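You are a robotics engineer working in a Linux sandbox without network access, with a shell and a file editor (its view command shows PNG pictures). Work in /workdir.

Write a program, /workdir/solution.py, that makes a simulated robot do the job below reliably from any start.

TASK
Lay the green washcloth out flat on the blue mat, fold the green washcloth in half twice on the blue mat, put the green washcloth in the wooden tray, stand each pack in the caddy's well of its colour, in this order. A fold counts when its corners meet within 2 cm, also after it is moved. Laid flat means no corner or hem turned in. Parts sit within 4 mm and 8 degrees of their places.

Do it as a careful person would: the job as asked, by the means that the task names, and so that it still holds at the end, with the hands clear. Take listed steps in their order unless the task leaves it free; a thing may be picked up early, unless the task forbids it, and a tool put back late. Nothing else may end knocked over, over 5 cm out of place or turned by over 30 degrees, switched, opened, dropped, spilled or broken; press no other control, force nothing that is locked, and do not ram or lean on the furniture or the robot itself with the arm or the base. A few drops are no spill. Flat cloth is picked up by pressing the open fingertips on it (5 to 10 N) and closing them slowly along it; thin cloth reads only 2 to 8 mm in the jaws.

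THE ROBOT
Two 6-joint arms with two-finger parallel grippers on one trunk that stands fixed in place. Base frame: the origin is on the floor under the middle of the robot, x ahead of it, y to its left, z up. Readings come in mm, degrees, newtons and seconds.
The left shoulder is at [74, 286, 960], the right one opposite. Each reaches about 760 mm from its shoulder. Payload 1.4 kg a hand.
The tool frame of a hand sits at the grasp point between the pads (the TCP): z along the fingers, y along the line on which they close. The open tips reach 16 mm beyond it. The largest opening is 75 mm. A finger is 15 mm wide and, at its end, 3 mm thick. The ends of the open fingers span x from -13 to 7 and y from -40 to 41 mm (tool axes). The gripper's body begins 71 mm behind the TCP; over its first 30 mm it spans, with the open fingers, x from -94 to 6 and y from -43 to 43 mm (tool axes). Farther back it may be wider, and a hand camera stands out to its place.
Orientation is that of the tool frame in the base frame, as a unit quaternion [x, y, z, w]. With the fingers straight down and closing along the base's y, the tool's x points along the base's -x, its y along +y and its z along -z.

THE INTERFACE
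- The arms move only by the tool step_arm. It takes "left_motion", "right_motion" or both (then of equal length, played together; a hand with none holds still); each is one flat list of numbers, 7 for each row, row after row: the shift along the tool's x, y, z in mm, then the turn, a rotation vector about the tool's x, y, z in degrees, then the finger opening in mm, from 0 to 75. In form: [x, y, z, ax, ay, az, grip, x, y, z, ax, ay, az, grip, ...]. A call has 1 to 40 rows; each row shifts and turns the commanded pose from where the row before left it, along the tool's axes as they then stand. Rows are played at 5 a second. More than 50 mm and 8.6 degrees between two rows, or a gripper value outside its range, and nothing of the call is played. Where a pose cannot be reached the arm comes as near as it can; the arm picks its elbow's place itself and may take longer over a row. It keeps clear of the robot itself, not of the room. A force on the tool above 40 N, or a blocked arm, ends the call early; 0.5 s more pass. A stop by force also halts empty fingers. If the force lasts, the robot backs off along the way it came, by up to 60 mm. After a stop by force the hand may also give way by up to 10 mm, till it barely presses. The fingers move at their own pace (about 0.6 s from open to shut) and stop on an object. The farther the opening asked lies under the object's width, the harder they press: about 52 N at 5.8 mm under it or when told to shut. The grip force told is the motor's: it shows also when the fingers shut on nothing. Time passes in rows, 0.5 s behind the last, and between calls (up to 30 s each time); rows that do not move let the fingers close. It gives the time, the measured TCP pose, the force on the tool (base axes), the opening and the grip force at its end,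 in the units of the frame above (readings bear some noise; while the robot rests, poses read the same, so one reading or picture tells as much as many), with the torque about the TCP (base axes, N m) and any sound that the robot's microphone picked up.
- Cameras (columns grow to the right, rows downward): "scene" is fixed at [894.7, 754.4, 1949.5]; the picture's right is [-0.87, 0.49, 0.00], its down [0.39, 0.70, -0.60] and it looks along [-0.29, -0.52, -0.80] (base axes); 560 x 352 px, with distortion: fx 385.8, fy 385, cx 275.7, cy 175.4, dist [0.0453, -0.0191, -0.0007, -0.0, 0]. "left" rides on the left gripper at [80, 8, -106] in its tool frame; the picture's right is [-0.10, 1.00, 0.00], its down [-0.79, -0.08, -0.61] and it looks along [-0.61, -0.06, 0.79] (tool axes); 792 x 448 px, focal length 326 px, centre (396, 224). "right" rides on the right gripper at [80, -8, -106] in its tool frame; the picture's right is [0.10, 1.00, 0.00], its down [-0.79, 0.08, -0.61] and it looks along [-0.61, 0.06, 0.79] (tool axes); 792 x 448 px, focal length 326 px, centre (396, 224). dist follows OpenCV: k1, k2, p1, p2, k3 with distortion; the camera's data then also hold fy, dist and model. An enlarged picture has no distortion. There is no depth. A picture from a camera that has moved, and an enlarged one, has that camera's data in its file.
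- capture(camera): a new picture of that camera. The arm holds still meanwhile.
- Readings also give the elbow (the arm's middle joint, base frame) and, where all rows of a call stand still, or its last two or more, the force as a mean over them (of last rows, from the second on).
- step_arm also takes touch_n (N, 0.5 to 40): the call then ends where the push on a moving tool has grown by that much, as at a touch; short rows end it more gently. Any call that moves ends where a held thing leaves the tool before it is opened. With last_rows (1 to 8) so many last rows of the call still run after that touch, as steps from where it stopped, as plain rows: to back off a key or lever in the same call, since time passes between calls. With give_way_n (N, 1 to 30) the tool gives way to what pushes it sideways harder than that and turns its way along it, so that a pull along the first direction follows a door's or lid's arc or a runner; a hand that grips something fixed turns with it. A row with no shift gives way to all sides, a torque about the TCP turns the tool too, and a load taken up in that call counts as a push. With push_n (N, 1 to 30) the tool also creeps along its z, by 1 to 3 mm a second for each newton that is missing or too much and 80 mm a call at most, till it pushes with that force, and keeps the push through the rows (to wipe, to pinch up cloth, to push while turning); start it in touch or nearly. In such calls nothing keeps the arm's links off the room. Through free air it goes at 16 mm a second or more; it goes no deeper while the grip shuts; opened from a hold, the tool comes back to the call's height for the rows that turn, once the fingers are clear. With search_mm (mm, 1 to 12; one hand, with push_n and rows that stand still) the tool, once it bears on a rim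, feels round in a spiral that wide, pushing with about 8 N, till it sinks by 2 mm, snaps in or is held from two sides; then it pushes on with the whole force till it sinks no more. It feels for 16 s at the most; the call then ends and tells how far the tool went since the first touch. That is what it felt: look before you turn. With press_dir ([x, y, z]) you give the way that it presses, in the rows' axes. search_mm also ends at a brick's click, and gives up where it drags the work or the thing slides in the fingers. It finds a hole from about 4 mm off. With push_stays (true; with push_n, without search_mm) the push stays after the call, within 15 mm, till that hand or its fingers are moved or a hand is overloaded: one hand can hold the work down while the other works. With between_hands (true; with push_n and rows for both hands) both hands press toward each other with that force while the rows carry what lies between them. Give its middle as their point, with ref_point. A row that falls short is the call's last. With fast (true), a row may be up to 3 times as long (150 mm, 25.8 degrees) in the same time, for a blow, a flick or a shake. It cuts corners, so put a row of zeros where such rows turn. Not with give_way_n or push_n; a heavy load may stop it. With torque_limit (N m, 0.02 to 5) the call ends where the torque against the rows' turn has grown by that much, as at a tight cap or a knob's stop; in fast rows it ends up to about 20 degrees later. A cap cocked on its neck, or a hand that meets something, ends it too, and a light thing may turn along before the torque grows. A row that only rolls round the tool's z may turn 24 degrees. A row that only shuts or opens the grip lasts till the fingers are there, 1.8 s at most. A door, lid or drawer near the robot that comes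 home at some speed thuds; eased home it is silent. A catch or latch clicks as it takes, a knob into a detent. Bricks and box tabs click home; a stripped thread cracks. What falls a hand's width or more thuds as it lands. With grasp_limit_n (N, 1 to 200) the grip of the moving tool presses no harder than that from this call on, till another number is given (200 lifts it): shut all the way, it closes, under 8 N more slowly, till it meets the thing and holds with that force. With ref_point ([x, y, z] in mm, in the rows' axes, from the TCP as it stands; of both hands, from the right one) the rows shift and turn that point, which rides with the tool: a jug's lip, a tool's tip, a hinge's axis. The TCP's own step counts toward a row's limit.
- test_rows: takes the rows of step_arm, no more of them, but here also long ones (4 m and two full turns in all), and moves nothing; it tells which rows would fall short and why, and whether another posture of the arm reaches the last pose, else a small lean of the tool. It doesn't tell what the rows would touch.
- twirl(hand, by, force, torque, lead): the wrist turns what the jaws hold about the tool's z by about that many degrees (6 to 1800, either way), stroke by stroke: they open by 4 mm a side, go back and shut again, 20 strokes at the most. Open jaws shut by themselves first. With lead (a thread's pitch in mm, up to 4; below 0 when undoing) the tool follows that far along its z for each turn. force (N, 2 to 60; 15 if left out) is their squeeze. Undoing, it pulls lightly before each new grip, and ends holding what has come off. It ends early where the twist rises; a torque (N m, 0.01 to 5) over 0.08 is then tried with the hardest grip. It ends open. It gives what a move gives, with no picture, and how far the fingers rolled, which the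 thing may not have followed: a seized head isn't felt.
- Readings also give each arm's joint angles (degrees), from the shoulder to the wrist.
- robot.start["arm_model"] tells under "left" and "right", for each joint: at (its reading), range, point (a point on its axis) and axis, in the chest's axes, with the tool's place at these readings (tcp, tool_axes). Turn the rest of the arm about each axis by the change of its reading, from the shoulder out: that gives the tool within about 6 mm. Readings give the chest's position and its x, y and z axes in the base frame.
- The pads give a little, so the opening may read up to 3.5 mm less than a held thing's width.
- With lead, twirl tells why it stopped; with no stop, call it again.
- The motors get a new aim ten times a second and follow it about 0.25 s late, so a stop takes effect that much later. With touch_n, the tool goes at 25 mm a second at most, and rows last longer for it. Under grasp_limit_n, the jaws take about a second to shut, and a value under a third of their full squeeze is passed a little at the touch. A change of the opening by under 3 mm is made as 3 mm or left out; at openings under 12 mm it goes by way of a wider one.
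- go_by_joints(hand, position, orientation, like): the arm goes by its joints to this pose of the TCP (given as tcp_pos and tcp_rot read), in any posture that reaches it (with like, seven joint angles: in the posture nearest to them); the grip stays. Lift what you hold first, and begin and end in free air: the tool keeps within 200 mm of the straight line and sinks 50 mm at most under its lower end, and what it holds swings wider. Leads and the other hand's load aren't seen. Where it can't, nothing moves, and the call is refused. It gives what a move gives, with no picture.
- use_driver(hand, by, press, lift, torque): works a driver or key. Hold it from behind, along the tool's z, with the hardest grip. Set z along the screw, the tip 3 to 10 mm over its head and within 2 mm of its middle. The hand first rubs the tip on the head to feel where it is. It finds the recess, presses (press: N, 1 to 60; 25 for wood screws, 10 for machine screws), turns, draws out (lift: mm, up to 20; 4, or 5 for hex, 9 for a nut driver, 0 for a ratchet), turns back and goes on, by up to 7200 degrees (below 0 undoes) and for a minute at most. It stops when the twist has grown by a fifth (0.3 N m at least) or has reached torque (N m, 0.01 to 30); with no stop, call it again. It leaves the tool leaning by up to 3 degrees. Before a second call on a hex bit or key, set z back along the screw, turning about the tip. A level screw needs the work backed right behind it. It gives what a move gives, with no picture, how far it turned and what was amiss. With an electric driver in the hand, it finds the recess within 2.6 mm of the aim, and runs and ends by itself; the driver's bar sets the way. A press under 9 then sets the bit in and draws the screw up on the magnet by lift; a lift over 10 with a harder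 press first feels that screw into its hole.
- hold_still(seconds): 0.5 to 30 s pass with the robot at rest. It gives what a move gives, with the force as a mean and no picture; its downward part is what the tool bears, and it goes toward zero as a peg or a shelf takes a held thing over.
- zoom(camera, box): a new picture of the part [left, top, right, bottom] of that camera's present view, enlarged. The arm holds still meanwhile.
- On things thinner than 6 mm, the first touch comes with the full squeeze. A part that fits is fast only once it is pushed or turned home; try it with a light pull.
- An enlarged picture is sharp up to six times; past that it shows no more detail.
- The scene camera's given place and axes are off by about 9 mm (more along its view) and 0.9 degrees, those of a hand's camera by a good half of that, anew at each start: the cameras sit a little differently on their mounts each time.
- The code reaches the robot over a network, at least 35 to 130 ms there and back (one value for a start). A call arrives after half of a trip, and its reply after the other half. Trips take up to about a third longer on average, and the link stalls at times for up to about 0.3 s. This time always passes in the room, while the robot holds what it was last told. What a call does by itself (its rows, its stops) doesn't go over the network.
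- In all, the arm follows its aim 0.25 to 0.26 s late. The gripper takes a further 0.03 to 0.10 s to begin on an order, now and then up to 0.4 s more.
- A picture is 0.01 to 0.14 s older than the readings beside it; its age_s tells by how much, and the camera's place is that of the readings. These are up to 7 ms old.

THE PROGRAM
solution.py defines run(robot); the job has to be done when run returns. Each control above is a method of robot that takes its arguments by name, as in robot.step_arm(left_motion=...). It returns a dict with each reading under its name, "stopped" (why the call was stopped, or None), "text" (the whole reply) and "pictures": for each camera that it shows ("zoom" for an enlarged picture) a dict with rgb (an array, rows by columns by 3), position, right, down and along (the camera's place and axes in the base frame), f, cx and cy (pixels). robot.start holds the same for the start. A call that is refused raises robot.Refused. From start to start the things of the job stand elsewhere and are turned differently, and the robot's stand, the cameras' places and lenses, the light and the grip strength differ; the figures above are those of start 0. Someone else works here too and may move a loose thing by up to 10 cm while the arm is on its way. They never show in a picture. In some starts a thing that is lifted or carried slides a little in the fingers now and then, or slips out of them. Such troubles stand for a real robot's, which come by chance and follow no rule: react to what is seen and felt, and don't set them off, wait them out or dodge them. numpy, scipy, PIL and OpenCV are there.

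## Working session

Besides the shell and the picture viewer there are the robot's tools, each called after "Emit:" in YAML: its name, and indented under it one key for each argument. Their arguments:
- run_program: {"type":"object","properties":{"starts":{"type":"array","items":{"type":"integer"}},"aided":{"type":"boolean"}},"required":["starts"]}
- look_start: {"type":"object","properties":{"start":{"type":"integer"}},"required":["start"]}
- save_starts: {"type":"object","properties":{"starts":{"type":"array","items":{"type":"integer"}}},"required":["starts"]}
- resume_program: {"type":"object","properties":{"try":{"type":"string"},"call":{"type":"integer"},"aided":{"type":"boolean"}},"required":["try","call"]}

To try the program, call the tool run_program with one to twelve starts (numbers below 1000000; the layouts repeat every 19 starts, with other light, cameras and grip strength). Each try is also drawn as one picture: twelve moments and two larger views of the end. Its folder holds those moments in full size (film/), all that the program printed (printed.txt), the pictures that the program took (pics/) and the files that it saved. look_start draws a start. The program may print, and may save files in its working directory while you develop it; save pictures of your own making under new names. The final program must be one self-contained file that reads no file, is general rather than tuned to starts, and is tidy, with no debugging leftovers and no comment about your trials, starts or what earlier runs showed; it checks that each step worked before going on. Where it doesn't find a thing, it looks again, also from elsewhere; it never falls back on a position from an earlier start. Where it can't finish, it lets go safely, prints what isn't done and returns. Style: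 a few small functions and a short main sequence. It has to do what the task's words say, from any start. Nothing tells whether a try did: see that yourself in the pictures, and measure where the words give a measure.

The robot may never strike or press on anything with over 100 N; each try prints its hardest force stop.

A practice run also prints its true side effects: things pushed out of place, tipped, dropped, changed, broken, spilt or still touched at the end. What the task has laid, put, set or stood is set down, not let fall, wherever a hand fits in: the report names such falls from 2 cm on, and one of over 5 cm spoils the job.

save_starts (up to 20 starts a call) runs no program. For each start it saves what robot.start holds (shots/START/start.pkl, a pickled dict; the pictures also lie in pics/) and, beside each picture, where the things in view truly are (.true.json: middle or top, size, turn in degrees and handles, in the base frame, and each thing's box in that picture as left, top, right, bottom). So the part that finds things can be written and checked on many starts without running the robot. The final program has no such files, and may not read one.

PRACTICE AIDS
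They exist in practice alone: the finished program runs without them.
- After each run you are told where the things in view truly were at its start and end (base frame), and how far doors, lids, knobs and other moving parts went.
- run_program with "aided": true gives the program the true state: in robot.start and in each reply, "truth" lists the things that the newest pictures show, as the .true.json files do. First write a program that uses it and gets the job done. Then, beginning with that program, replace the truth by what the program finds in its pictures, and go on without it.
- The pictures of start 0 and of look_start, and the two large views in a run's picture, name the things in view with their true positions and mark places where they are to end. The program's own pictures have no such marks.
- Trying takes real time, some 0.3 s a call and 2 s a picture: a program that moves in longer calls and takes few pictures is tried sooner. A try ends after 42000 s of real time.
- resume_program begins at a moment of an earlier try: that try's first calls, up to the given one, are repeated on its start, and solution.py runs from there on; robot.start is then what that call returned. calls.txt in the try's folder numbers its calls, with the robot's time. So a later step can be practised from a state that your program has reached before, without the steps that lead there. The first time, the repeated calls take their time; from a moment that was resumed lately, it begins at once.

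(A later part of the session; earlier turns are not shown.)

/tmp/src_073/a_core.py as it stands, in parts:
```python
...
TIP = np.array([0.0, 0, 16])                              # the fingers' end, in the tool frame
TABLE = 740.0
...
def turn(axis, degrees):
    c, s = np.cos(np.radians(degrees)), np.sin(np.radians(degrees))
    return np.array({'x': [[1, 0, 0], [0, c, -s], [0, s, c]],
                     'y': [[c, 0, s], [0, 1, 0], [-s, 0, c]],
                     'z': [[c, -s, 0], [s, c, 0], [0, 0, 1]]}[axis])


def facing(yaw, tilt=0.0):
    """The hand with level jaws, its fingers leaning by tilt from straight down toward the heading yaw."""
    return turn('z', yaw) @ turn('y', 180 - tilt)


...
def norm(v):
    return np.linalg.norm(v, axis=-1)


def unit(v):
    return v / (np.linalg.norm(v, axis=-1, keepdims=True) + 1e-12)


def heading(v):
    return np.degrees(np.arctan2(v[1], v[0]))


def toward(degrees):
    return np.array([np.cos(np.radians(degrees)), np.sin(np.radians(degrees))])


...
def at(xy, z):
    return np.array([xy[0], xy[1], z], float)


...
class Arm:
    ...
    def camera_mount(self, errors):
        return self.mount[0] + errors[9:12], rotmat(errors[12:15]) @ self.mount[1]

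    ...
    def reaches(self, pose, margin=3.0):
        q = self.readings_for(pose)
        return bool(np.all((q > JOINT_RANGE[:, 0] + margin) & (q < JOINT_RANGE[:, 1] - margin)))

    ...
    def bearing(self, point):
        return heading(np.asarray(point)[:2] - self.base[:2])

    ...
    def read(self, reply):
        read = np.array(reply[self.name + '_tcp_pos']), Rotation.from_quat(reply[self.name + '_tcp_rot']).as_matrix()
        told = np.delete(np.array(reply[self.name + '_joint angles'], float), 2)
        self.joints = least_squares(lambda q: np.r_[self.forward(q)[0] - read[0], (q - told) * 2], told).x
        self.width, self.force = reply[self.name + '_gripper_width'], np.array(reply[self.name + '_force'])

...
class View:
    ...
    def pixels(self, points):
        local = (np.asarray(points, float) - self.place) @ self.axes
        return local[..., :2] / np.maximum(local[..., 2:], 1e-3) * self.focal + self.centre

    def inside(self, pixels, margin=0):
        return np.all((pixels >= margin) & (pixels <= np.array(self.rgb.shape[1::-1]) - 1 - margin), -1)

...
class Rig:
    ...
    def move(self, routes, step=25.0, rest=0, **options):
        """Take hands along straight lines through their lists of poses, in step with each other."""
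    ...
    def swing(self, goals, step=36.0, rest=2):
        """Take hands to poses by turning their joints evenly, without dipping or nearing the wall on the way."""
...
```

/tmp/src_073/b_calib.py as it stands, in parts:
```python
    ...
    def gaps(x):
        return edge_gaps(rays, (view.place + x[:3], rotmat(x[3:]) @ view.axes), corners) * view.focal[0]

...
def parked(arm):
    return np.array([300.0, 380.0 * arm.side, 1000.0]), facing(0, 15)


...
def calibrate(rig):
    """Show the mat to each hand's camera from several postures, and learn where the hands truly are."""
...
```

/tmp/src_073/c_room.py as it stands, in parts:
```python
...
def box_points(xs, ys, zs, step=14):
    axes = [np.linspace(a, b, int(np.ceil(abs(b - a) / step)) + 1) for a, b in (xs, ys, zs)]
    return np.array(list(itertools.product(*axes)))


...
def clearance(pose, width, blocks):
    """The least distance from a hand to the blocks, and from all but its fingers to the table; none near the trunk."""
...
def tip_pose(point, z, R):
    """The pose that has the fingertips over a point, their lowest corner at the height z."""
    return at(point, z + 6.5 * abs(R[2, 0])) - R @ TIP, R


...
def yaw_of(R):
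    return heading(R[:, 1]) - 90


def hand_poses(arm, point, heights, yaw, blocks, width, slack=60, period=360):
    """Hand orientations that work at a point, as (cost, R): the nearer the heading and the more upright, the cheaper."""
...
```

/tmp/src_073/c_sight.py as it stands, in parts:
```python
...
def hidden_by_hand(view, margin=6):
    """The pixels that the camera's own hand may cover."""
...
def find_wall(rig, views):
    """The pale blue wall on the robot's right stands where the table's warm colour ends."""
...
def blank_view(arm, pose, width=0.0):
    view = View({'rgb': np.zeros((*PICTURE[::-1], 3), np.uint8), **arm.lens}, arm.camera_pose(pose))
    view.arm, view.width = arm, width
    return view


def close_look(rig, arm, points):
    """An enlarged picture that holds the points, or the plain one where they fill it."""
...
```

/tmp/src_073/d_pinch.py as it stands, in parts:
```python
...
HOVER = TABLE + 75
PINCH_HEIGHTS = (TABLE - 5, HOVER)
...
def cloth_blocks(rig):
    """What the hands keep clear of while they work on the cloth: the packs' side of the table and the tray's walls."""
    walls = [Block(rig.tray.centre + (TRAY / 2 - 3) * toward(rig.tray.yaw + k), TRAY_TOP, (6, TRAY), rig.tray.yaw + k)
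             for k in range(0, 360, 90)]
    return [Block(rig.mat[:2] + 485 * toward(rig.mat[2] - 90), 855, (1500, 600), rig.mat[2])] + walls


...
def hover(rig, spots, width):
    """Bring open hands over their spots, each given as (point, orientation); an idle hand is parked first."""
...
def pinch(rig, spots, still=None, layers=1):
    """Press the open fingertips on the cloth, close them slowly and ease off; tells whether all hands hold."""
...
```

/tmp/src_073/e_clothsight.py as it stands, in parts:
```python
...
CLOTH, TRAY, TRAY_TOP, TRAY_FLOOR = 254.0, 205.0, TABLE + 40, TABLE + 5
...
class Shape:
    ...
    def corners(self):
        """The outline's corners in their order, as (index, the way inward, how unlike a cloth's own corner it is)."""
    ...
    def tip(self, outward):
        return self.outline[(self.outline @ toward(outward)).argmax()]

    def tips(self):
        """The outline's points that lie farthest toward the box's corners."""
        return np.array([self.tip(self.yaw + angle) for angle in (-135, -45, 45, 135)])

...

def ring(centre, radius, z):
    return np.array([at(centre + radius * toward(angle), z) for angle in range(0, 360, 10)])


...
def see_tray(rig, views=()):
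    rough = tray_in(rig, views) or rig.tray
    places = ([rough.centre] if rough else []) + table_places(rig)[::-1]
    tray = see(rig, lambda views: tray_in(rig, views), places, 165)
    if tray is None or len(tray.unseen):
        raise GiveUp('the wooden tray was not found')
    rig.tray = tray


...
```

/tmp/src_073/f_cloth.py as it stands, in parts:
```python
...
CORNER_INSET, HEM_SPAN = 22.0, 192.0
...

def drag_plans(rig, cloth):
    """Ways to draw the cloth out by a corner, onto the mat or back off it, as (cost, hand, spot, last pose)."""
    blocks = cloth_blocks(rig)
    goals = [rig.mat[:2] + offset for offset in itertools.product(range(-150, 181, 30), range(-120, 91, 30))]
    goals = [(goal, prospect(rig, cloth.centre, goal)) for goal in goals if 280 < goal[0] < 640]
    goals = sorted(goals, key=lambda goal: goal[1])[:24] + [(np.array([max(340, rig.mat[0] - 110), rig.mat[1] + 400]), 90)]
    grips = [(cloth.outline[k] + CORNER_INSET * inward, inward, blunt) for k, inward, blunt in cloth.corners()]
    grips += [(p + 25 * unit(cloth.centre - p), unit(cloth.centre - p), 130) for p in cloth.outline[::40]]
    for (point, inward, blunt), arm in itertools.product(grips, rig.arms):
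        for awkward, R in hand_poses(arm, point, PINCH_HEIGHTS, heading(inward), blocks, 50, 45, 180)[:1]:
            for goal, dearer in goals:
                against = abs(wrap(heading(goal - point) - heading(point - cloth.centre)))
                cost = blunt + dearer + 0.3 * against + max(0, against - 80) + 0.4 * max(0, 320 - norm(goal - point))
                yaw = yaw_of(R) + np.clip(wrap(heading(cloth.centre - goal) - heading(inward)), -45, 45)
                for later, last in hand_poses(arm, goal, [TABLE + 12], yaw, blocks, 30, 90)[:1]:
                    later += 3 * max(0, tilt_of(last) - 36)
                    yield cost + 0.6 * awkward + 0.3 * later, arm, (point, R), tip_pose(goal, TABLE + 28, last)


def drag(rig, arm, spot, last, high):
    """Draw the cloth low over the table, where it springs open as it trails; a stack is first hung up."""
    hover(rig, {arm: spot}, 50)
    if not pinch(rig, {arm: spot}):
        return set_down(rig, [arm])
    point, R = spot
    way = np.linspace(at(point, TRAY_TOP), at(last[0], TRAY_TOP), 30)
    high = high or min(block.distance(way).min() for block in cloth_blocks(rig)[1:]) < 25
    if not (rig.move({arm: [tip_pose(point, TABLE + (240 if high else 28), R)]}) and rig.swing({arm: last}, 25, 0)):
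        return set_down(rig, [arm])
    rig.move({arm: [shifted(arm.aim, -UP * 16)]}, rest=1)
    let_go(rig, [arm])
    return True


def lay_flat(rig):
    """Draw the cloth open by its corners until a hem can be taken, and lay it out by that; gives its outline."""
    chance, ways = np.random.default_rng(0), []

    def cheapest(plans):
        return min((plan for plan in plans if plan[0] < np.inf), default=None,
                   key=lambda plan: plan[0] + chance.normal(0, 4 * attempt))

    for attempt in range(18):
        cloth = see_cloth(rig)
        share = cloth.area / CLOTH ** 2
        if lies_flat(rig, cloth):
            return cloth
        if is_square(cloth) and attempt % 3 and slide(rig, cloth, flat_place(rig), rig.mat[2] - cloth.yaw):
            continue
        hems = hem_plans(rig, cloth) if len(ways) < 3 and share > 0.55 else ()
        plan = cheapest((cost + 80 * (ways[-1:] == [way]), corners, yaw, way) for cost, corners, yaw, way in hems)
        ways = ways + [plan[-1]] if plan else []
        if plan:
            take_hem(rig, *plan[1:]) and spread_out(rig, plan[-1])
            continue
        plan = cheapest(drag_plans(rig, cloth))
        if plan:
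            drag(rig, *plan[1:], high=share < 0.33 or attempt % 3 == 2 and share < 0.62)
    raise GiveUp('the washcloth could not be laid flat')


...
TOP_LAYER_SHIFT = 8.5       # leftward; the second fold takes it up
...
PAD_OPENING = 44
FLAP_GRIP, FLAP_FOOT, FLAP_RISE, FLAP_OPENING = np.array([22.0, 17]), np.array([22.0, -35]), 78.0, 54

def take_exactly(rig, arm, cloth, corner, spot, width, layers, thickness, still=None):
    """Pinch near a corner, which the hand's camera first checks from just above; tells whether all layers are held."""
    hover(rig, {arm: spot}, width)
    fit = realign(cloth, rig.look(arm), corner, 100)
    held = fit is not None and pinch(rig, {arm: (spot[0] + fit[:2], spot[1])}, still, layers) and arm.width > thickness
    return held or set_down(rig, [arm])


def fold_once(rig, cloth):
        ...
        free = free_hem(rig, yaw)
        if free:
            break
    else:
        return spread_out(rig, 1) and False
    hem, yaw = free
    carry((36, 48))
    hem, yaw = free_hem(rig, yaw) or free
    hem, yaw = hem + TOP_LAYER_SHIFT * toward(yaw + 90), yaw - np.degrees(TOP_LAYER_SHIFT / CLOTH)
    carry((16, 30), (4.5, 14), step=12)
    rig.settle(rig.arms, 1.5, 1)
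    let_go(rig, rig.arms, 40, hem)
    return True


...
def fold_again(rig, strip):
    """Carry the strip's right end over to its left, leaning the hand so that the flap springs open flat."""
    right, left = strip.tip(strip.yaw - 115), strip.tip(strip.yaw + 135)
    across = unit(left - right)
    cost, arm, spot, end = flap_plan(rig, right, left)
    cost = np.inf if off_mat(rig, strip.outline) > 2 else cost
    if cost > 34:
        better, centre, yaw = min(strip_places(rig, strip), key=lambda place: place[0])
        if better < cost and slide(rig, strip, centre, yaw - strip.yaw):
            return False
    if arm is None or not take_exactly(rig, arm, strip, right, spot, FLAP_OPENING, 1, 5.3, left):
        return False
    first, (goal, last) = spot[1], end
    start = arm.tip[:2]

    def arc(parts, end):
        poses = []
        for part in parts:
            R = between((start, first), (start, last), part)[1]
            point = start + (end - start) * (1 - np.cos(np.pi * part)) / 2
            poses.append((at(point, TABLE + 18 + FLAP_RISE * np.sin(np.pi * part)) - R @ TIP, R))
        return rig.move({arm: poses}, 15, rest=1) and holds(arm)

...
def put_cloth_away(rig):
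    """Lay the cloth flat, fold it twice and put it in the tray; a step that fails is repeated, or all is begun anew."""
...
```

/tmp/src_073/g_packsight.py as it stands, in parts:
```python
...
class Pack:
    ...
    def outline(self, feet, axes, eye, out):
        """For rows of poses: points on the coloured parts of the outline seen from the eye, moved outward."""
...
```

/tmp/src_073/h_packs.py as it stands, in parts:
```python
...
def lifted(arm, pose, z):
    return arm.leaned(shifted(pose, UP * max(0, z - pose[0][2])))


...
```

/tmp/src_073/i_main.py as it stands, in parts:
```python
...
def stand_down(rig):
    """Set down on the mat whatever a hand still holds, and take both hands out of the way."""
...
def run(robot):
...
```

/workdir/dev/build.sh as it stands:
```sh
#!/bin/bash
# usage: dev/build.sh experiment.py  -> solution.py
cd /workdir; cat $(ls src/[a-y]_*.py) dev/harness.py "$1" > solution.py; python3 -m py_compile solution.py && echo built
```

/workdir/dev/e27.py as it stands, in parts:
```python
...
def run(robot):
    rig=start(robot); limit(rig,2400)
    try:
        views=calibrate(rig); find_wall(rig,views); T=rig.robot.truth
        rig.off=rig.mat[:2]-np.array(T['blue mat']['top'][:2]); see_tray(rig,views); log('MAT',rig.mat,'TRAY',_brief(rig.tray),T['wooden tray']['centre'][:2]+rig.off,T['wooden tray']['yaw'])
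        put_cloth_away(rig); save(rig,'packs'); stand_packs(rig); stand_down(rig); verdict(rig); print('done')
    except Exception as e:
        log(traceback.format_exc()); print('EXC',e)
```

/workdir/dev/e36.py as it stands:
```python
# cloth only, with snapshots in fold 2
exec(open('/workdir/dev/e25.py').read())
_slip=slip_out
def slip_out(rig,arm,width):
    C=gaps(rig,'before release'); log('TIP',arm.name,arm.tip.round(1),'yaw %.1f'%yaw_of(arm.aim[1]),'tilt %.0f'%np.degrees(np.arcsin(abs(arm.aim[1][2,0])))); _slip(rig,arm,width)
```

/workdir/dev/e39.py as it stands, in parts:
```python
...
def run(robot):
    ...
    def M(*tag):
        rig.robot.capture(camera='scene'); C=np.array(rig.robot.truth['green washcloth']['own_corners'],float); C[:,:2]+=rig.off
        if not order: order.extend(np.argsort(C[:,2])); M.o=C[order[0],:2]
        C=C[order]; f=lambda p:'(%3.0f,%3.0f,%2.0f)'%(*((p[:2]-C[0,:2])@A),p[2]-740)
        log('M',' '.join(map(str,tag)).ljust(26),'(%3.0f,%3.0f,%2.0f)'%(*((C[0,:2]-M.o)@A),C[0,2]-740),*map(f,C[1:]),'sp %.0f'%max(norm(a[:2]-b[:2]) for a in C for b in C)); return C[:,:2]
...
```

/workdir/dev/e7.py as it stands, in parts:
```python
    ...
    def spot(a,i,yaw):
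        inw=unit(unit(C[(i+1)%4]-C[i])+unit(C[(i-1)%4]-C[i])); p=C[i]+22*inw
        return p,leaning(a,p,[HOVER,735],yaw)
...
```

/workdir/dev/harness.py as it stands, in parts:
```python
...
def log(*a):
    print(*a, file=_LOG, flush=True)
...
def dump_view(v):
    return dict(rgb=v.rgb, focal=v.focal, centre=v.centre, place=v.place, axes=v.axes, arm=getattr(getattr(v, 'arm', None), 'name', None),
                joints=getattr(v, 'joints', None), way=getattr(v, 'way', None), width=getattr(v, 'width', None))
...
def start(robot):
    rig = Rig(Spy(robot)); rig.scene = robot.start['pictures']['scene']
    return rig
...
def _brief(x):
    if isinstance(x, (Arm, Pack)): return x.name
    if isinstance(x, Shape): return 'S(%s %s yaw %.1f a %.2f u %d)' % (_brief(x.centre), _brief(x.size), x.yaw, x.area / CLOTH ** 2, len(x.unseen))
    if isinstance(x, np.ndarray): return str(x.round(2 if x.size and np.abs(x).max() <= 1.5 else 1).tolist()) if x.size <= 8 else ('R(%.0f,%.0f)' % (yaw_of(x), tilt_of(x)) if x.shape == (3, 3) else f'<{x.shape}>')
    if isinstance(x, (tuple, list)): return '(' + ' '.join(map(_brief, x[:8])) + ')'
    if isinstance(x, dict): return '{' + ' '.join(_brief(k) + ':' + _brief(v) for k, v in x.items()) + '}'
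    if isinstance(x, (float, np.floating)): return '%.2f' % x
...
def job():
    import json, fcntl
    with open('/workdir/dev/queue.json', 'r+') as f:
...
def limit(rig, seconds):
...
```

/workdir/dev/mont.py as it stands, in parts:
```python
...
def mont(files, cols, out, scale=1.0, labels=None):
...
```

```bash
cd /workdir; python3 - <<'E'
import glob,sys,subprocess
calls=[int(l.split()[0]) for l in open('/workdir/runs/074_start1/calls.txt') if 'capture' in l or 'zoom' in l]
P=dict(zip(calls,sorted(f for f in glob.glob('/workdir/runs/074_start1/pics/*.png') if not f.split('/')[-1].startswith('000'))))
subprocess.run(['python3','dev/mont.py','/tmp/m.png','3','0.55']+[P[c] for c in (159,162,170,178,181,190,233,236,245)])
E
```

```text
(no output)
```

View /tmp/m.png

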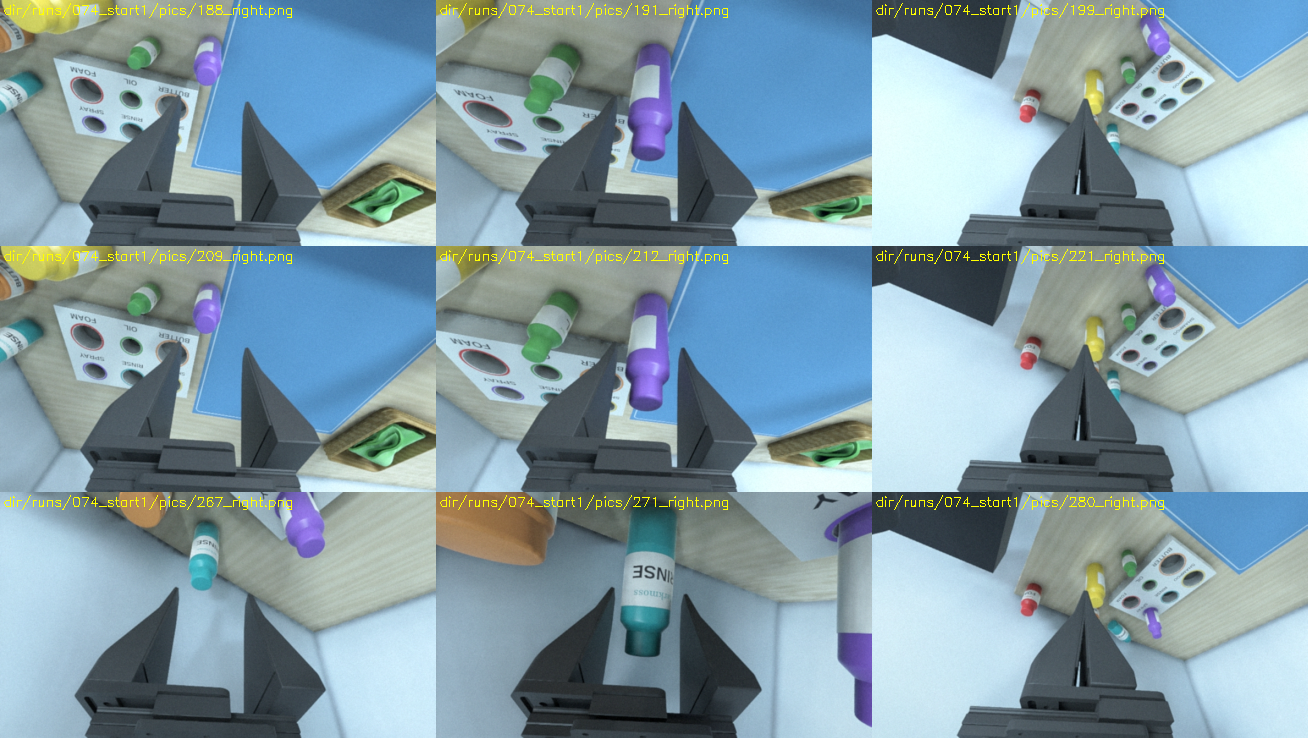

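```bash
cd /workdir
python3 dev/traystat.py '064*' '068*'; python3 dev/relstat.py '068*' | cut -c1-200
```

```text
064_start0  t39 F11.1 w 7.5 in ( 21, -1) before ( -3,  2) ( -1, 11) ( -1, -5) (  5, -8) change (  5, -6) ( -3, -4) (  0,  3) ( -2,  7) sp 20 13 z [ 3  5 15 21]
064_start12 t33 F 2.2 w 9.1 in ( 25, 10) before ( -3,  0) ( -0, -0) ( -1,  8) (  5, -8) change (  7,  1) ( -2, 10) ( -1, -6) ( -4, -5) sp 18 23 z [ 5 18 21 20]
064_start14 t39 F 5.0 w 7.7 in ( 18, -4) before ( -4, -4) ( -5, -0) ( -3,  7) ( 13, -3) change ( -2,  7) (  5, -2) ( -0, -3) ( -2, -2) sp 19 19 z [ 5 11 18 23]
064_start3  t39 F13.5 w 8.6 in ( 23,  2) before ( -2,  1) ( -2,  1) ( -3,  1) (  7, -4) change (  0, -1) ( -1,  1) (  1,  2) ( -1, -1) sp 11 11 z [ 4 10 17 21]
064_start4  t18 F 8.9 w11.2 in ( 30,  9) before (  1,  7) (  0, -4) (  3,-13) ( -4, 10) change (  5,  7) (  1,  1) ( -3, -5) ( -4, -4) sp 24 32 z [ 6  3  9 11]
064_start6  t33 F 8.7 w 8.4 in ( 28, 11) before (  5,-10) (  3,-12) ( -6, 14) ( -2,  8) change (  1, 11) (  3,  5) ( -0, -7) ( -3, -9) sp 28 19 z [10 18 23 34]
064_start7  t33 F14.2 w11.3 in ( 27,  7) before (  3,  5) (  4, 10) ( -8, -0) (  1,-15) change (  3,  2) (  2,  2) ( -0, -1) ( -4, -2) sp 25 30 z [ 3  8 12 14]
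064_start9  t39 F 5.1 w 7.6 in ( 23,-12) before ( -2, -6) ( -1, -6) ( -1, 12) (  5,  0) change (  8,  1) ( -1,  2) ( -2, -4) ( -5,  0) sp 18 16 z [ 6 14 15 25]
068_start0  t39 F 6.9 w10.5 in ( 24, -2) before (  6,  6) (  3, 10) ( -8, -8) ( -1, -8) change (  4,  1) (  2, -1) ( -0, -0) ( -6,  0) sp 21 24 z [ 3  8  9 16]
068_start12 t33 F 6.2 w 8.8 in ( 28, -7) before (  1,  3) (  1, 12) ( -3, -7) (  2, -9) change (  3,  6) (  3, -5) ( -1, -1) ( -5, -0) sp 21 19 z [ 3  9 10 17]
068_start14 t39 F 9.4 w 9.9 in ( 25, -5) before ( -4,  1) ( -2, 11) ( -1, -3) (  7, -9) change (  6,-12) (  1,  6) ( -0,  2) ( -7,  4) sp 22 29 z [ 4 13 22 31]
068_start3  t39 F 9.3 w 9.0 in ( 24,  4) before ( -3,  5) ( -2, 14) ( -0, -9) (  6,-10) change (  2, -5) ( -3, -4) (  2,  1) ( -0,  8) sp 25 19 z [ 3  9 14 22]
068_start4  t33 F 8.7 w 8.0 in ( 25, -1) before (  0, -2) (  1, 11) ( -1, -8) (  0, -1) change (  2,  9) ( -1, -4) ( -1,  1) ( -1, -6) sp 19 15 z [ 3  8 13 19]
068_start6  t33 F 1.9 w 8.4 in ( 21,  2) before (  4, -3) ( -8,-10) ( -7,  8) ( 12,  6) change (  3,  6) (  1,  5) ( -1, -2) ( -3, -8) sp 25 19 z [ 3  4 13 22]
068_start7  t33 F 6.6 w 8.4 in ( 21, -1) before (  1, -6) ( -2,  3) ( -3, -2) (  4,  5) change (  5, 19) ( -1, -4) (  1, -8) ( -5, -7) sp 11 24 z [ 3  6 13 22]
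068_start9  t39 F 7.3 w 8.2 in ( 21, -1) before (  1,  1) (  2, 10) ( -3, -3) (  1, -9) change ( -0,  8) (  4, -2) (  0, -6) ( -4, -0) sp 19 20 z [ 3  9  8 14]
mean [ 3.2  3.2  0.6  0.5 -0.4 -2.1 -3.4 -1.6]
sd   [2.7 7.2 2.4 4.2 1.2 3.3 1.8 4.8]
068_start0  r t19 w6.8 n2 seen-L1 ( -5,  1) tip-L1 ( 18,-35) z20 L3-tip (-32, -2)  2 L4-tip (-18,-11)  2 rel ( -2, -3) 2-1 (  0,  4) 3-1 (-19, -3) 4-1 (-14, -7) z4 27
068_start12 l t0  w8.4 n2 seen-L1 (  6,  3) tip-L1 ( 28,-34) z20 L3-tip (-22, 18) 22 L4-tip (-24,  7)  7 rel ( -0,  2) 2-1 (  7,  6) 3-1 (-10, -4) 4-1 ( -8, -9) z4 21
068_start14 l t0  w6.1 n2 seen-L1 (  0, -4) tip-L1 ( 22,-39) z18 L3-tip (-12, 28) 22 L4-tip (-18,  1)  9 rel (  2,  2) 2-1 (  9,  6) 3-1 ( -1, -4) 4-1 ( -0,-14) z4 25
068_start3  l t0  w6.2 n2 seen-L1 (  6, -1) tip-L1 ( 27,-38) z16 L3-tip (-27, 22) 19 L4-tip (-21, -4) 13 rel ( -1, -1) 2-1 (  7,  5) 3-1 ( -7,-12) 4-1 ( -4,-17) z4 26
068_start4  l t0  w7.0 n4 seen-L1 (  7,  1) tip-L1 ( 29,-34) z19 L3-tip (-30, 21) 18 L4-tip (-24,  1) 16 rel ( -4,  0) 2-1 ( 11,  8) 3-1 ( -5, -2) 4-1 (  1,  1) z4 25
068_start6  l t0  w6.5 n4 seen-L1 ( -8,  5) tip-L1 ( 11,-30) z17 L3-tip (-10, 30) 25 L4-tip ( -8,  8)  9 rel ( -1,  2) 2-1 (-12,  7) 3-1 (  4, 15) 4-1 ( 11, -2) z4 29
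068_start7  l t0  w6.2 n4 seen-L1 (  5,  3) tip-L1 ( 27,-32) z17 L3-tip (-17, 23) 25 L4-tip (-13, -6)  5 rel ( -2, -1) 2-1 (  6,  8) 3-1 (  1,  6) 4-1 ( 11,  3) z4 26
068_start9  r t6  w6.3 n2 seen-L1 ( -3, -0) tip-L1 ( 19,-34) z18 L3-tip (-26, 23) 17 L4-tip (-23, -3)  7 rel ( -4, -3) 2-1 (  7,  5) 3-1 ( -6, -0) 4-1 ( -7, -8) z4 27
mean [  1.    0.9  22.6 -34.5  -1.4  -0.3  -5.3  -0.6  -1.3  -6.6]
sd   [5.5 2.5 5.9 2.7 1.8 2.  6.7 7.7 8.3 6.6]
```

```bash
cd /workdir; python3 - <<'E'
import re
def sub(path,a,b,n=1):
    s=open(path).read(); assert s.count(a)>=1,(path,a); open(path,'w').write(s.replace(a,b) if n==0 else s.replace(a,b,n))
F='src/f_cloth.py'; E='src/e_clothsight.py'
sub(F,"    hem, yaw = hem + TOP_LAYER_SHIFT * toward(yaw + 90), yaw - np.degrees(TOP_LAYER_SHIFT / CLOTH)\n","    hem = hem + TOP_LAYER_SHIFT * toward(yaw + 90)\n")
sub(E,"    def tips(self):",'''    def squared(self, outward):
        """The corner of the box round that part of the outline which lies farthest in a heading from the shape's own."""
        axes, signs = turn('z', self.yaw)[:2, :2], np.sign(toward(outward))
        part = self.outline[norm(self.outline - self.tip(self.yaw + outward)) < 40]
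        return axes @ (signs * (part @ axes * signs).max(0))

    def tips(self):''')
sub(F,"right, left = strip.tip(strip.yaw - 115), strip.tip(strip.yaw + 135)","right, left = strip.squared(-135), strip.squared(135)")
sub(F,"np.array([22.0, -35])","np.array([22.0, -31])")
sub(F,"""    first, (goal, last) = spot[1], end
""","""    first, (goal, last) = spot[1], end
    goal = goal + 20 * toward(strip.yaw) * (first - last)[2, 0]     # pitching the hand swings the flap's end sideways
""")
# peel
sub(F,'''def drag_plans(rig, cloth):
    """Ways to draw the cloth out by a corner, onto the mat or back off it, as (cost, hand, spot, last pose)."""''','''def is_stack(cloth):
    return 0.78 * cloth.size.prod() < cloth.area < 0.6 * CLOTH ** 2


def grips_on(rig, cloth):
    """Where to pinch the cloth, as (point, the way inward, doubt, opening); a narrow pinch takes a stack's top layer alone."""
    if is_stack(cloth):     # its free corners are nearest to the left arm
        inwards = [toward(cloth.yaw + angle) for angle in (45, 135, -135, -45)]
        return [(tip + 36 * inward, inward, norm(tip - rig.left.base[:2]), 24) for tip, inward in zip(cloth.tips(), inwards)]
    return ([(cloth.outline[k] + CORNER_INSET * inward, inward, blunt, 50) for k, inward, blunt in cloth.corners()]
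            + [(p + 25 * unit(cloth.centre - p), unit(cloth.centre - p), 130, 50) for p in cloth.outline[::40]])


def drag_plans(rig, cloth):
    """Ways to draw the cloth out by a corner, onto the mat or back off it, as (cost, hand, spot, opening, last pose)."""''')
sub(F,'''    grips = [(cloth.outline[k] + CORNER_INSET * inward, inward, blunt) for k, inward, blunt in cloth.corners()]
    grips += [(p + 25 * unit(cloth.centre - p), unit(cloth.centre - p), 130) for p in cloth.outline[::40]]
    for (point, inward, blunt), arm in itertools.product(grips, rig.arms):
        for awkward, R in hand_poses(arm, point, PINCH_HEIGHTS, heading(inward), blocks, 50, 45, 180)[:1]:''','''    for (point, inward, blunt, width), arm in itertools.product(grips_on(rig, cloth), rig.arms):
        for awkward, R in hand_poses(arm, point, PINCH_HEIGHTS, heading(inward), blocks, width, 45, 180)[:1]:''')
sub(F,"arm, (point, R), tip_pose(goal, TABLE + 28, last)","arm, (point, R), width, tip_pose(goal, TABLE + 28, last)")
sub(F,"def drag(rig, arm, spot, last, high):","def drag(rig, arm, spot, width, last, high):")
sub(F,"""    hover(rig, {arm: spot}, 50)
    if not pinch(rig, {arm: spot}):""","""    hover(rig, {arm: spot}, width)
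    if not pinch(rig, {arm: spot}, layers=1 if width > 30 else 4):""")
sub(F,"high=share < 0.33 or attempt % 3 == 2 and share < 0.62","high=share < 0.33 or is_stack(cloth) or attempt % 3 == 2 and share < 0.62")
sub(E,'''def ring(centre''','''def side_view(rig, arm, point, azimuth, rise, blocks):
    """The handiest pose from which a camera sees a point from a heading and so many degrees above it; None if there is none."""
    view = blank_view(arm, parked(arm))
    free, (place, axes), options = ~hidden_by_hand(view, 45), arm.camera_mount(arm.errors), []
    for distance, off, tilt in itertools.product(range(160, 401, 40), range(-105, 106, 15), range(0, 57, 8)):
        view.place = point + distance * at(toward(azimuth) * toward(rise)[0], toward(rise)[1])
        R = facing(arm.bearing(view.place) + off, tilt)
        view.axes = R @ axes
        pixel = view.pixels(point)
        if view.inside(pixel, 50) and free[int(pixel[1]), int(pixel[0])]:
            options.append((distance + abs(off) / 2 + tilt / 2, (view.place - R @ place, R)))
    for _, pose in sorted(options, key=lambda option: option[0]):
        if (pose[0] + pose[1] @ TIP)[2] > TABLE + 45 and arm.reaches(pose, 5) and clearance(pose, 0, blocks) > 20:
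            return pose
    return None


def ring(centre''')
E
cat > dev/e40.py <<'E'
# cycles: lay, fold, fold, tray, again; side views for a data set
exec(open('/workdir/dev/e36.py').read().split('_slip=')[0]); _slip=slip_out
def slip_out(rig,arm,width):
    C=gaps(rig,'before release'); log('TIP',arm.name,arm.tip.round(1),'yaw %.1f'%yaw_of(arm.aim[1]),'tilt %.0f'%np.degrees(np.arcsin(abs(arm.aim[1][2,0])))); _slip(rig,arm,width)
SETS=[0]
def dataset(rig,cloth,kind,angles):
    arm=rig.left; k=norm(cloth.tips()-arm.base[:2]).argmin(); corner=cloth.tips()[k]; out=cloth.yaw+(-135,-45,45,135)[k]
    p=at(corner-8*toward(out),TABLE+14); views=[]; arm.grip=0.0
    for az,rise in angles:
        pose=side_view(rig,arm,p,out+az,rise,cloth_blocks(rig))
        if pose is None: log('NOVIEW',kind,az); continue
        if arm.tip[2]<HOVER: rig.move({arm:[lifted(arm,arm.aim,arm.aim[0][2]+HOVER-arm.tip[2])]})
        rig.swing({arm:pose}); v=close_look(rig,arm,box_points((-40,40),(-40,40),(-14,22),200)+p); views.append(dict(dump_view(v),az=az,rise=rise))
        views[-1]['rgb']=cv2.imencode('.png',v.rgb)[1]
    rig.move({arm:[lifted(arm,arm.aim,arm.aim[0][2]+40)]})
    rig.robot.capture(camera='scene'); C=np.array(rig.robot.truth['green washcloth']['own_corners'],float); C[:,:2]+=rig.off
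    SETS[0]+=1; pickle.dump(dict(kind=kind,views=views,C=C,shape=cloth.__dict__,corner=corner,out=out,errors=arm.errors),open('set_%02d.pkl'%SETS[0],'wb'))
_pad,_tray=is_pad,is_in_tray
def is_pad(rig,c):
    r=_pad(rig,c)
    if r and J.get('mat'): dataset(rig,c,'mat',J['mat'])
    return r
def is_in_tray(rig,c):
    r=_tray(rig,c)
    if r and J.get('tray'): dataset(rig,c,'tray',J['tray'])
    return r
J={}
def run(robot):
    rig=start(robot); J.update(job()); limit(rig,J['limit']+500); t0=time.time(); exec(J.get('exec',''),globals())
    try:
        views=calibrate(rig); find_wall(rig,views); T=rig.robot.truth
        rig.off=rig.mat[:2]-np.array(T['blue mat']['top'][:2]); see_tray(rig,views); log('MAT',rig.mat,'TRAY',_brief(rig.tray),T['wooden tray']['centre'][:2]+rig.off,T['wooden tray']['yaw'])
        for cycle in range(J['cycles']):
            if time.time()-t0>J['limit']: break
            log('CYCLE',cycle); put_cloth_away(rig)
        stand_down(rig); print('done')
    except Exception as e:
        log(traceback.format_exc()); print('EXC',e)
E
python3 - <<'E'
import json
J=dict(limit=1300,cycles=3,mat=[(-90,25),(-45,25),(0,25),(45,25),(90,25)],tray=[(-110,32),(-70,35),(0,55),(70,35),(110,32)])
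json.dump([J]*4,open('/workdir/dev/queue.json','w'))
E
dev/build.sh dev/e40.py; python3 dev/undef.py; grep -n "def parked" -A8 src/*.py | head -14
```

```text
built
undefined: set()
unused: ['side_view']
src/b_calib.py:90:def parked(arm):
src/b_calib.py-91-    return np.array([300.0, 380.0 * arm.side, 1000.0]), facing(0, 15)
src/b_calib.py-92-
src/b_calib.py-93-
src/b_calib.py-94-def pose_to_see(arm, point, yaw, height, tilt=0.0, ahead=30.0):
src/b_calib.py-95-    """A pose at a height, near the asked tilt, whose camera sees the point so far ahead of the fingers' line."""
src/b_calib.py-96-    for lean in np.arange(tilt, 46, 5.0):
src/b_calib.py-97-        R = facing(yaw, lean)
src/b_calib.py-98-        lens = R @ arm.mount[0]
```

```bash
cd /workdir; python3 - <<'E'
F='src/f_cloth.py'; s=open(F).read()
s=s.replace("goal = goal + 20 * toward(strip.yaw) * (first - last)[2, 0]     # pitching","goal = goal + 20 * toward(strip.yaw) * (toward(strip.yaw) @ (last - first)[:2, 2])      # pitching")
open(F,'w').write(s)
E
dev/build.sh dev/e40.py
```

```text
built
```

Emit:
run_program:
  starts: [7,0,12,4]
  aided: true

```text
start 7: the program ran to its end; ended at 1053 s after 444 calls; force stops 0; side effects: none; picture: runs/075_start7/film.png
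truly, at the start (base frame, mm): green washcloth middle [468.0, 354.0, 755.0], its own corners [[539.0, 348.0, 761.0], [537.0, 283.0, 745.0], [476.0, 233.0, 745.0], [353.0, 431.0, 745.0]], 45% lying open; blue mat top [528.0, 0.0, 741.0], turned -90.0 degrees; towel basket top [681.0, 336.0, 745.0], turned -76.0 degrees; baby shampoo bottle middle [350.0, -275.0, 795.0], turned -99.0 degrees; hair rinse bottle middle [361.0, -427.0, 790.0], turned 9.0 degrees; curl spray can middle [450.0, -422.0, 792.0], turned 77.0 degrees; hair butter jar middle [446.0, -221.0, 767.0], turned -83.0 degrees; scalp oil bottle middle [453.0, -281.0, 775.0], turned 92.0 degrees; hair foam bottle middle [588.0, -463.0, 782.0], turned 94.0 degrees; white hair wash caddy middle [588.0, -310.0, 755.0], turned -90.0 degrees
truly, at the end (base frame, mm): green washcloth middle [448.0, 280.0, 751.0], its own corners [[485.0, 109.0, 764.0], [534.0, 356.0, 743.0], [335.0, 401.0, 746.0], [483.0, 326.0, 742.0]], 47% lying open; blue mat top [528.0, 0.0, 741.0], turned -90.0 degrees; towel basket top [681.0, 336.0, 745.0], turned -76.0 degrees; baby shampoo bottle middle [350.0, -275.0, 795.0], turned -99.0 degrees; hair rinse bottle middle [361.0, -427.0, 790.0], turned 9.0 degrees; curl spray can middle [450.0, -422.0, 792.0], turned 77.0 degrees; hair butter jar middle [446.0, -221.0, 767.0], turned -83.0 degrees; scalp oil bottle middle [453.0, -281.0, 775.0], turned 92.0 degrees; hair foam bottle middle [588.0, -463.0, 782.0], turned 94.0 degrees; wooden tray middle [681.0, 336.0, 760.0], turned -76.0 degrees; white hair wash caddy middle [588.0, -310.0, 755.0], turned -90.0 degrees
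EXC time limit

start 0: the program ran to its end; ended at 499 s after 326 calls; force stops 0; side effects: none; picture: runs/075_start0/film.png
truly, at the start (base frame, mm): green washcloth middle [509.0, 242.0, 756.0], its own corners [[581.0, 235.0, 762.0], [576.0, 175.0, 744.0], [522.0, 122.0, 750.0], [416.0, 325.0, 744.0]], 42% lying open; blue mat top [578.0, -100.0, 741.0], turned -90.0 degrees; towel basket top [782.0, 207.0, 745.0], turned -103.0 degrees; baby shampoo bottle middle [371.0, -461.0, 795.0], turned 174.0 degrees; hair rinse bottle middle [669.0, -570.0, 790.0], turned -144.0 degrees; curl spray can middle [480.0, -338.0, 792.0], turned 32.0 degrees; hair butter jar middle [407.0, -554.0, 767.0], turned -141.0 degrees; scalp oil bottle middle [413.0, -333.0, 775.0], turned -147.0 degrees; hair foam bottle middle [460.0, -412.0, 782.0], turned -41.0 degrees
truly, at the end (base frame, mm): green washcloth middle [777.0, 199.0, 757.0], its own corners [[690.0, 190.0, 750.0], [697.0, 171.0, 749.0], [692.0, 182.0, 765.0], [688.0, 187.0, 758.0]], 27% lying open; blue mat top [578.0, -100.0, 741.0], turned -90.0 degrees; towel basket top [782.0, 207.0, 745.0], turned -103.0 degrees; baby shampoo bottle middle [371.0, -461.0, 795.0], turned 174.0 degrees; hair rinse bottle middle [669.0, -570.0, 790.0], turned -144.0 degrees; curl spray can middle [480.0, -338.0, 792.0], turned 32.0 degrees; hair butter jar middle [407.0, -554.0, 767.0], turned -141.0 degrees; scalp oil bottle middle [413.0, -333.0, 775.0], turned -147.0 degrees; hair foam bottle middle [460.0, -412.0, 782.0], turned -41.0 degrees; wooden tray middle [782.0, 207.0, 760.0], turned -103.0 degrees; yellow toddler t-shirt middle [597.0, 541.0, 760.0], its own corners (two of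 the hem, then the upper outer ends) [[552.0, 563.0, 741.0], [584.0, 559.0, 742.0], [535.0, 572.0, 743.0], [627.0, 488.0, 741.0]], the middle of its top edge [604.0, 611.0, 742.0], 28% lying open; white hair wash caddy middle [638.0, -410.0, 755.0], turned -90.0 degrees
EXC the washcloth could not be laid flat

start 12: the program ran to its end; ended at 1050 s after 429 calls; force stops 0; side effects: none; picture: runs/075_start12/film.png
truly, at the start (base frame, mm): green washcloth middle [384.0, 308.0, 757.0], its own corners [[472.0, 336.0, 752.0], [465.0, 249.0, 743.0], [446.0, 216.0, 756.0], [267.0, 372.0, 749.0]], 40% lying open; blue mat top [478.0, -50.0, 741.0], turned -90.0 degrees; towel basket top [685.0, 274.0, 745.0], turned -113.0 degrees; baby shampoo bottle middle [338.0, -337.0, 795.0], turned -120.0 degrees; hair rinse bottle middle [298.0, -413.0, 790.0], turned 119.0 degrees; curl spray can middle [398.0, -412.0, 792.0], turned -117.0 degrees; hair butter jar middle [367.0, -525.0, 767.0], turned 151.0 degrees; scalp oil bottle middle [333.0, -276.0, 775.0], turned 106.0 degrees; hair foam bottle middle [527.0, -518.0, 782.0], turned 109.0 degrees; white hair wash caddy middle [538.0, -360.0, 755.0], turned -90.0 degrees
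truly, at the end (base frame, mm): green washcloth middle [552.0, 6.0, 753.0], its own corners [[544.0, -62.0, 744.0], [576.0, -29.0, 743.0], [653.0, 87.0, 745.0], [640.0, 80.0, 770.0]], 42% lying open; blue mat top [478.0, -50.0, 741.0], turned -90.0 degrees; towel basket top [685.0, 274.0, 745.0], turned -113.0 degrees; baby shampoo bottle middle [338.0, -337.0, 795.0], turned -120.0 degrees; hair rinse bottle middle [298.0, -413.0, 790.0], turned 119.0 degrees; curl spray can middle [398.0, -412.0, 792.0], turned -117.0 degrees; hair butter jar middle [367.0, -525.0, 767.0], turned 151.0 degrees; scalp oil bottle middle [333.0, -276.0, 775.0], turned 106.0 degrees; hair foam bottle middle [527.0, -518.0, 782.0], turned 109.0 degrees; white hair wash caddy middle [538.0, -360.0, 755.0], turned -90.0 degrees
EXC time limit

start 4: the program ran to its end; ended at 904 s after 450 calls; force stops 0; side effects: wash towel is still touched; picture: runs/075_start4/film.png
truly, at the start (base frame, mm): green washcloth middle [311.0, 382.0, 754.0], its own corners [[390.0, 372.0, 749.0], [376.0, 309.0, 745.0], [231.0, 248.0, 743.0], [214.0, 500.0, 743.0]], 53% lying open; blue mat top [428.0, 0.0, 741.0], turned -90.0 degrees; towel basket top [646.0, 323.0, 745.0], turned -84.0 degrees; baby shampoo bottle middle [354.0, -324.0, 795.0], turned 28.0 degrees; hair rinse bottle middle [363.0, -250.0, 790.0], turned 83.0 degrees; curl spray can middle [242.0, -270.0, 792.0], turned 23.0 degrees; hair butter jar middle [413.0, -450.0, 767.0], turned 179.0 degrees; scalp oil bottle middle [248.0, -325.0, 775.0], turned -3.0 degrees; hair foam bottle middle [249.0, -433.0, 782.0], turned 61.0 degrees; white hair wash caddy middle [488.0, -310.0, 755.0], turned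 -90.0 degrees; wooden tray middle [646.0, 323.0, 760.0], turned -84.0 degrees
truly, at the end (base frame, mm): green washcloth middle [480.0, 56.0, 752.0], its own corners [[356.0, 66.0, 759.0], [570.0, 109.0, 756.0], [531.0, 165.0, 744.0], [412.0, 98.0, 744.0]], 42% lying open; blue mat top [428.0, 0.0, 741.0], turned -90.0 degrees; towel basket top [646.0, 323.0, 745.0], turned -84.0 degrees; baby shampoo bottle middle [354.0, -324.0, 795.0], turned 28.0 degrees; curl spray can middle [242.0, -270.0, 792.0], turned 23.0 degrees; hair butter jar middle [413.0, -450.0, 767.0], turned 179.0 degrees; scalp oil bottle middle [248.0, -325.0, 775.0], turned -3.0 degrees; wooden tray middle [646.0, 323.0, 760.0], turned -84.0 degrees; yellow toddler t-shirt middle [447.0, 642.0, 760.0], its own corners (two of the hem, then the upper outer ends) [[402.0, 663.0, 741.0], [434.0, 659.0, 742.0], [385.0, 672.0, 743.0], [477.0, 588.0, 741.0]], the middle of its top edge [454.0, 711.0, 742.0], 28% lying open; white hair wash caddy middle [488.0, -310.0, 755.0], turned -90.0 degrees
EXC time limit
```

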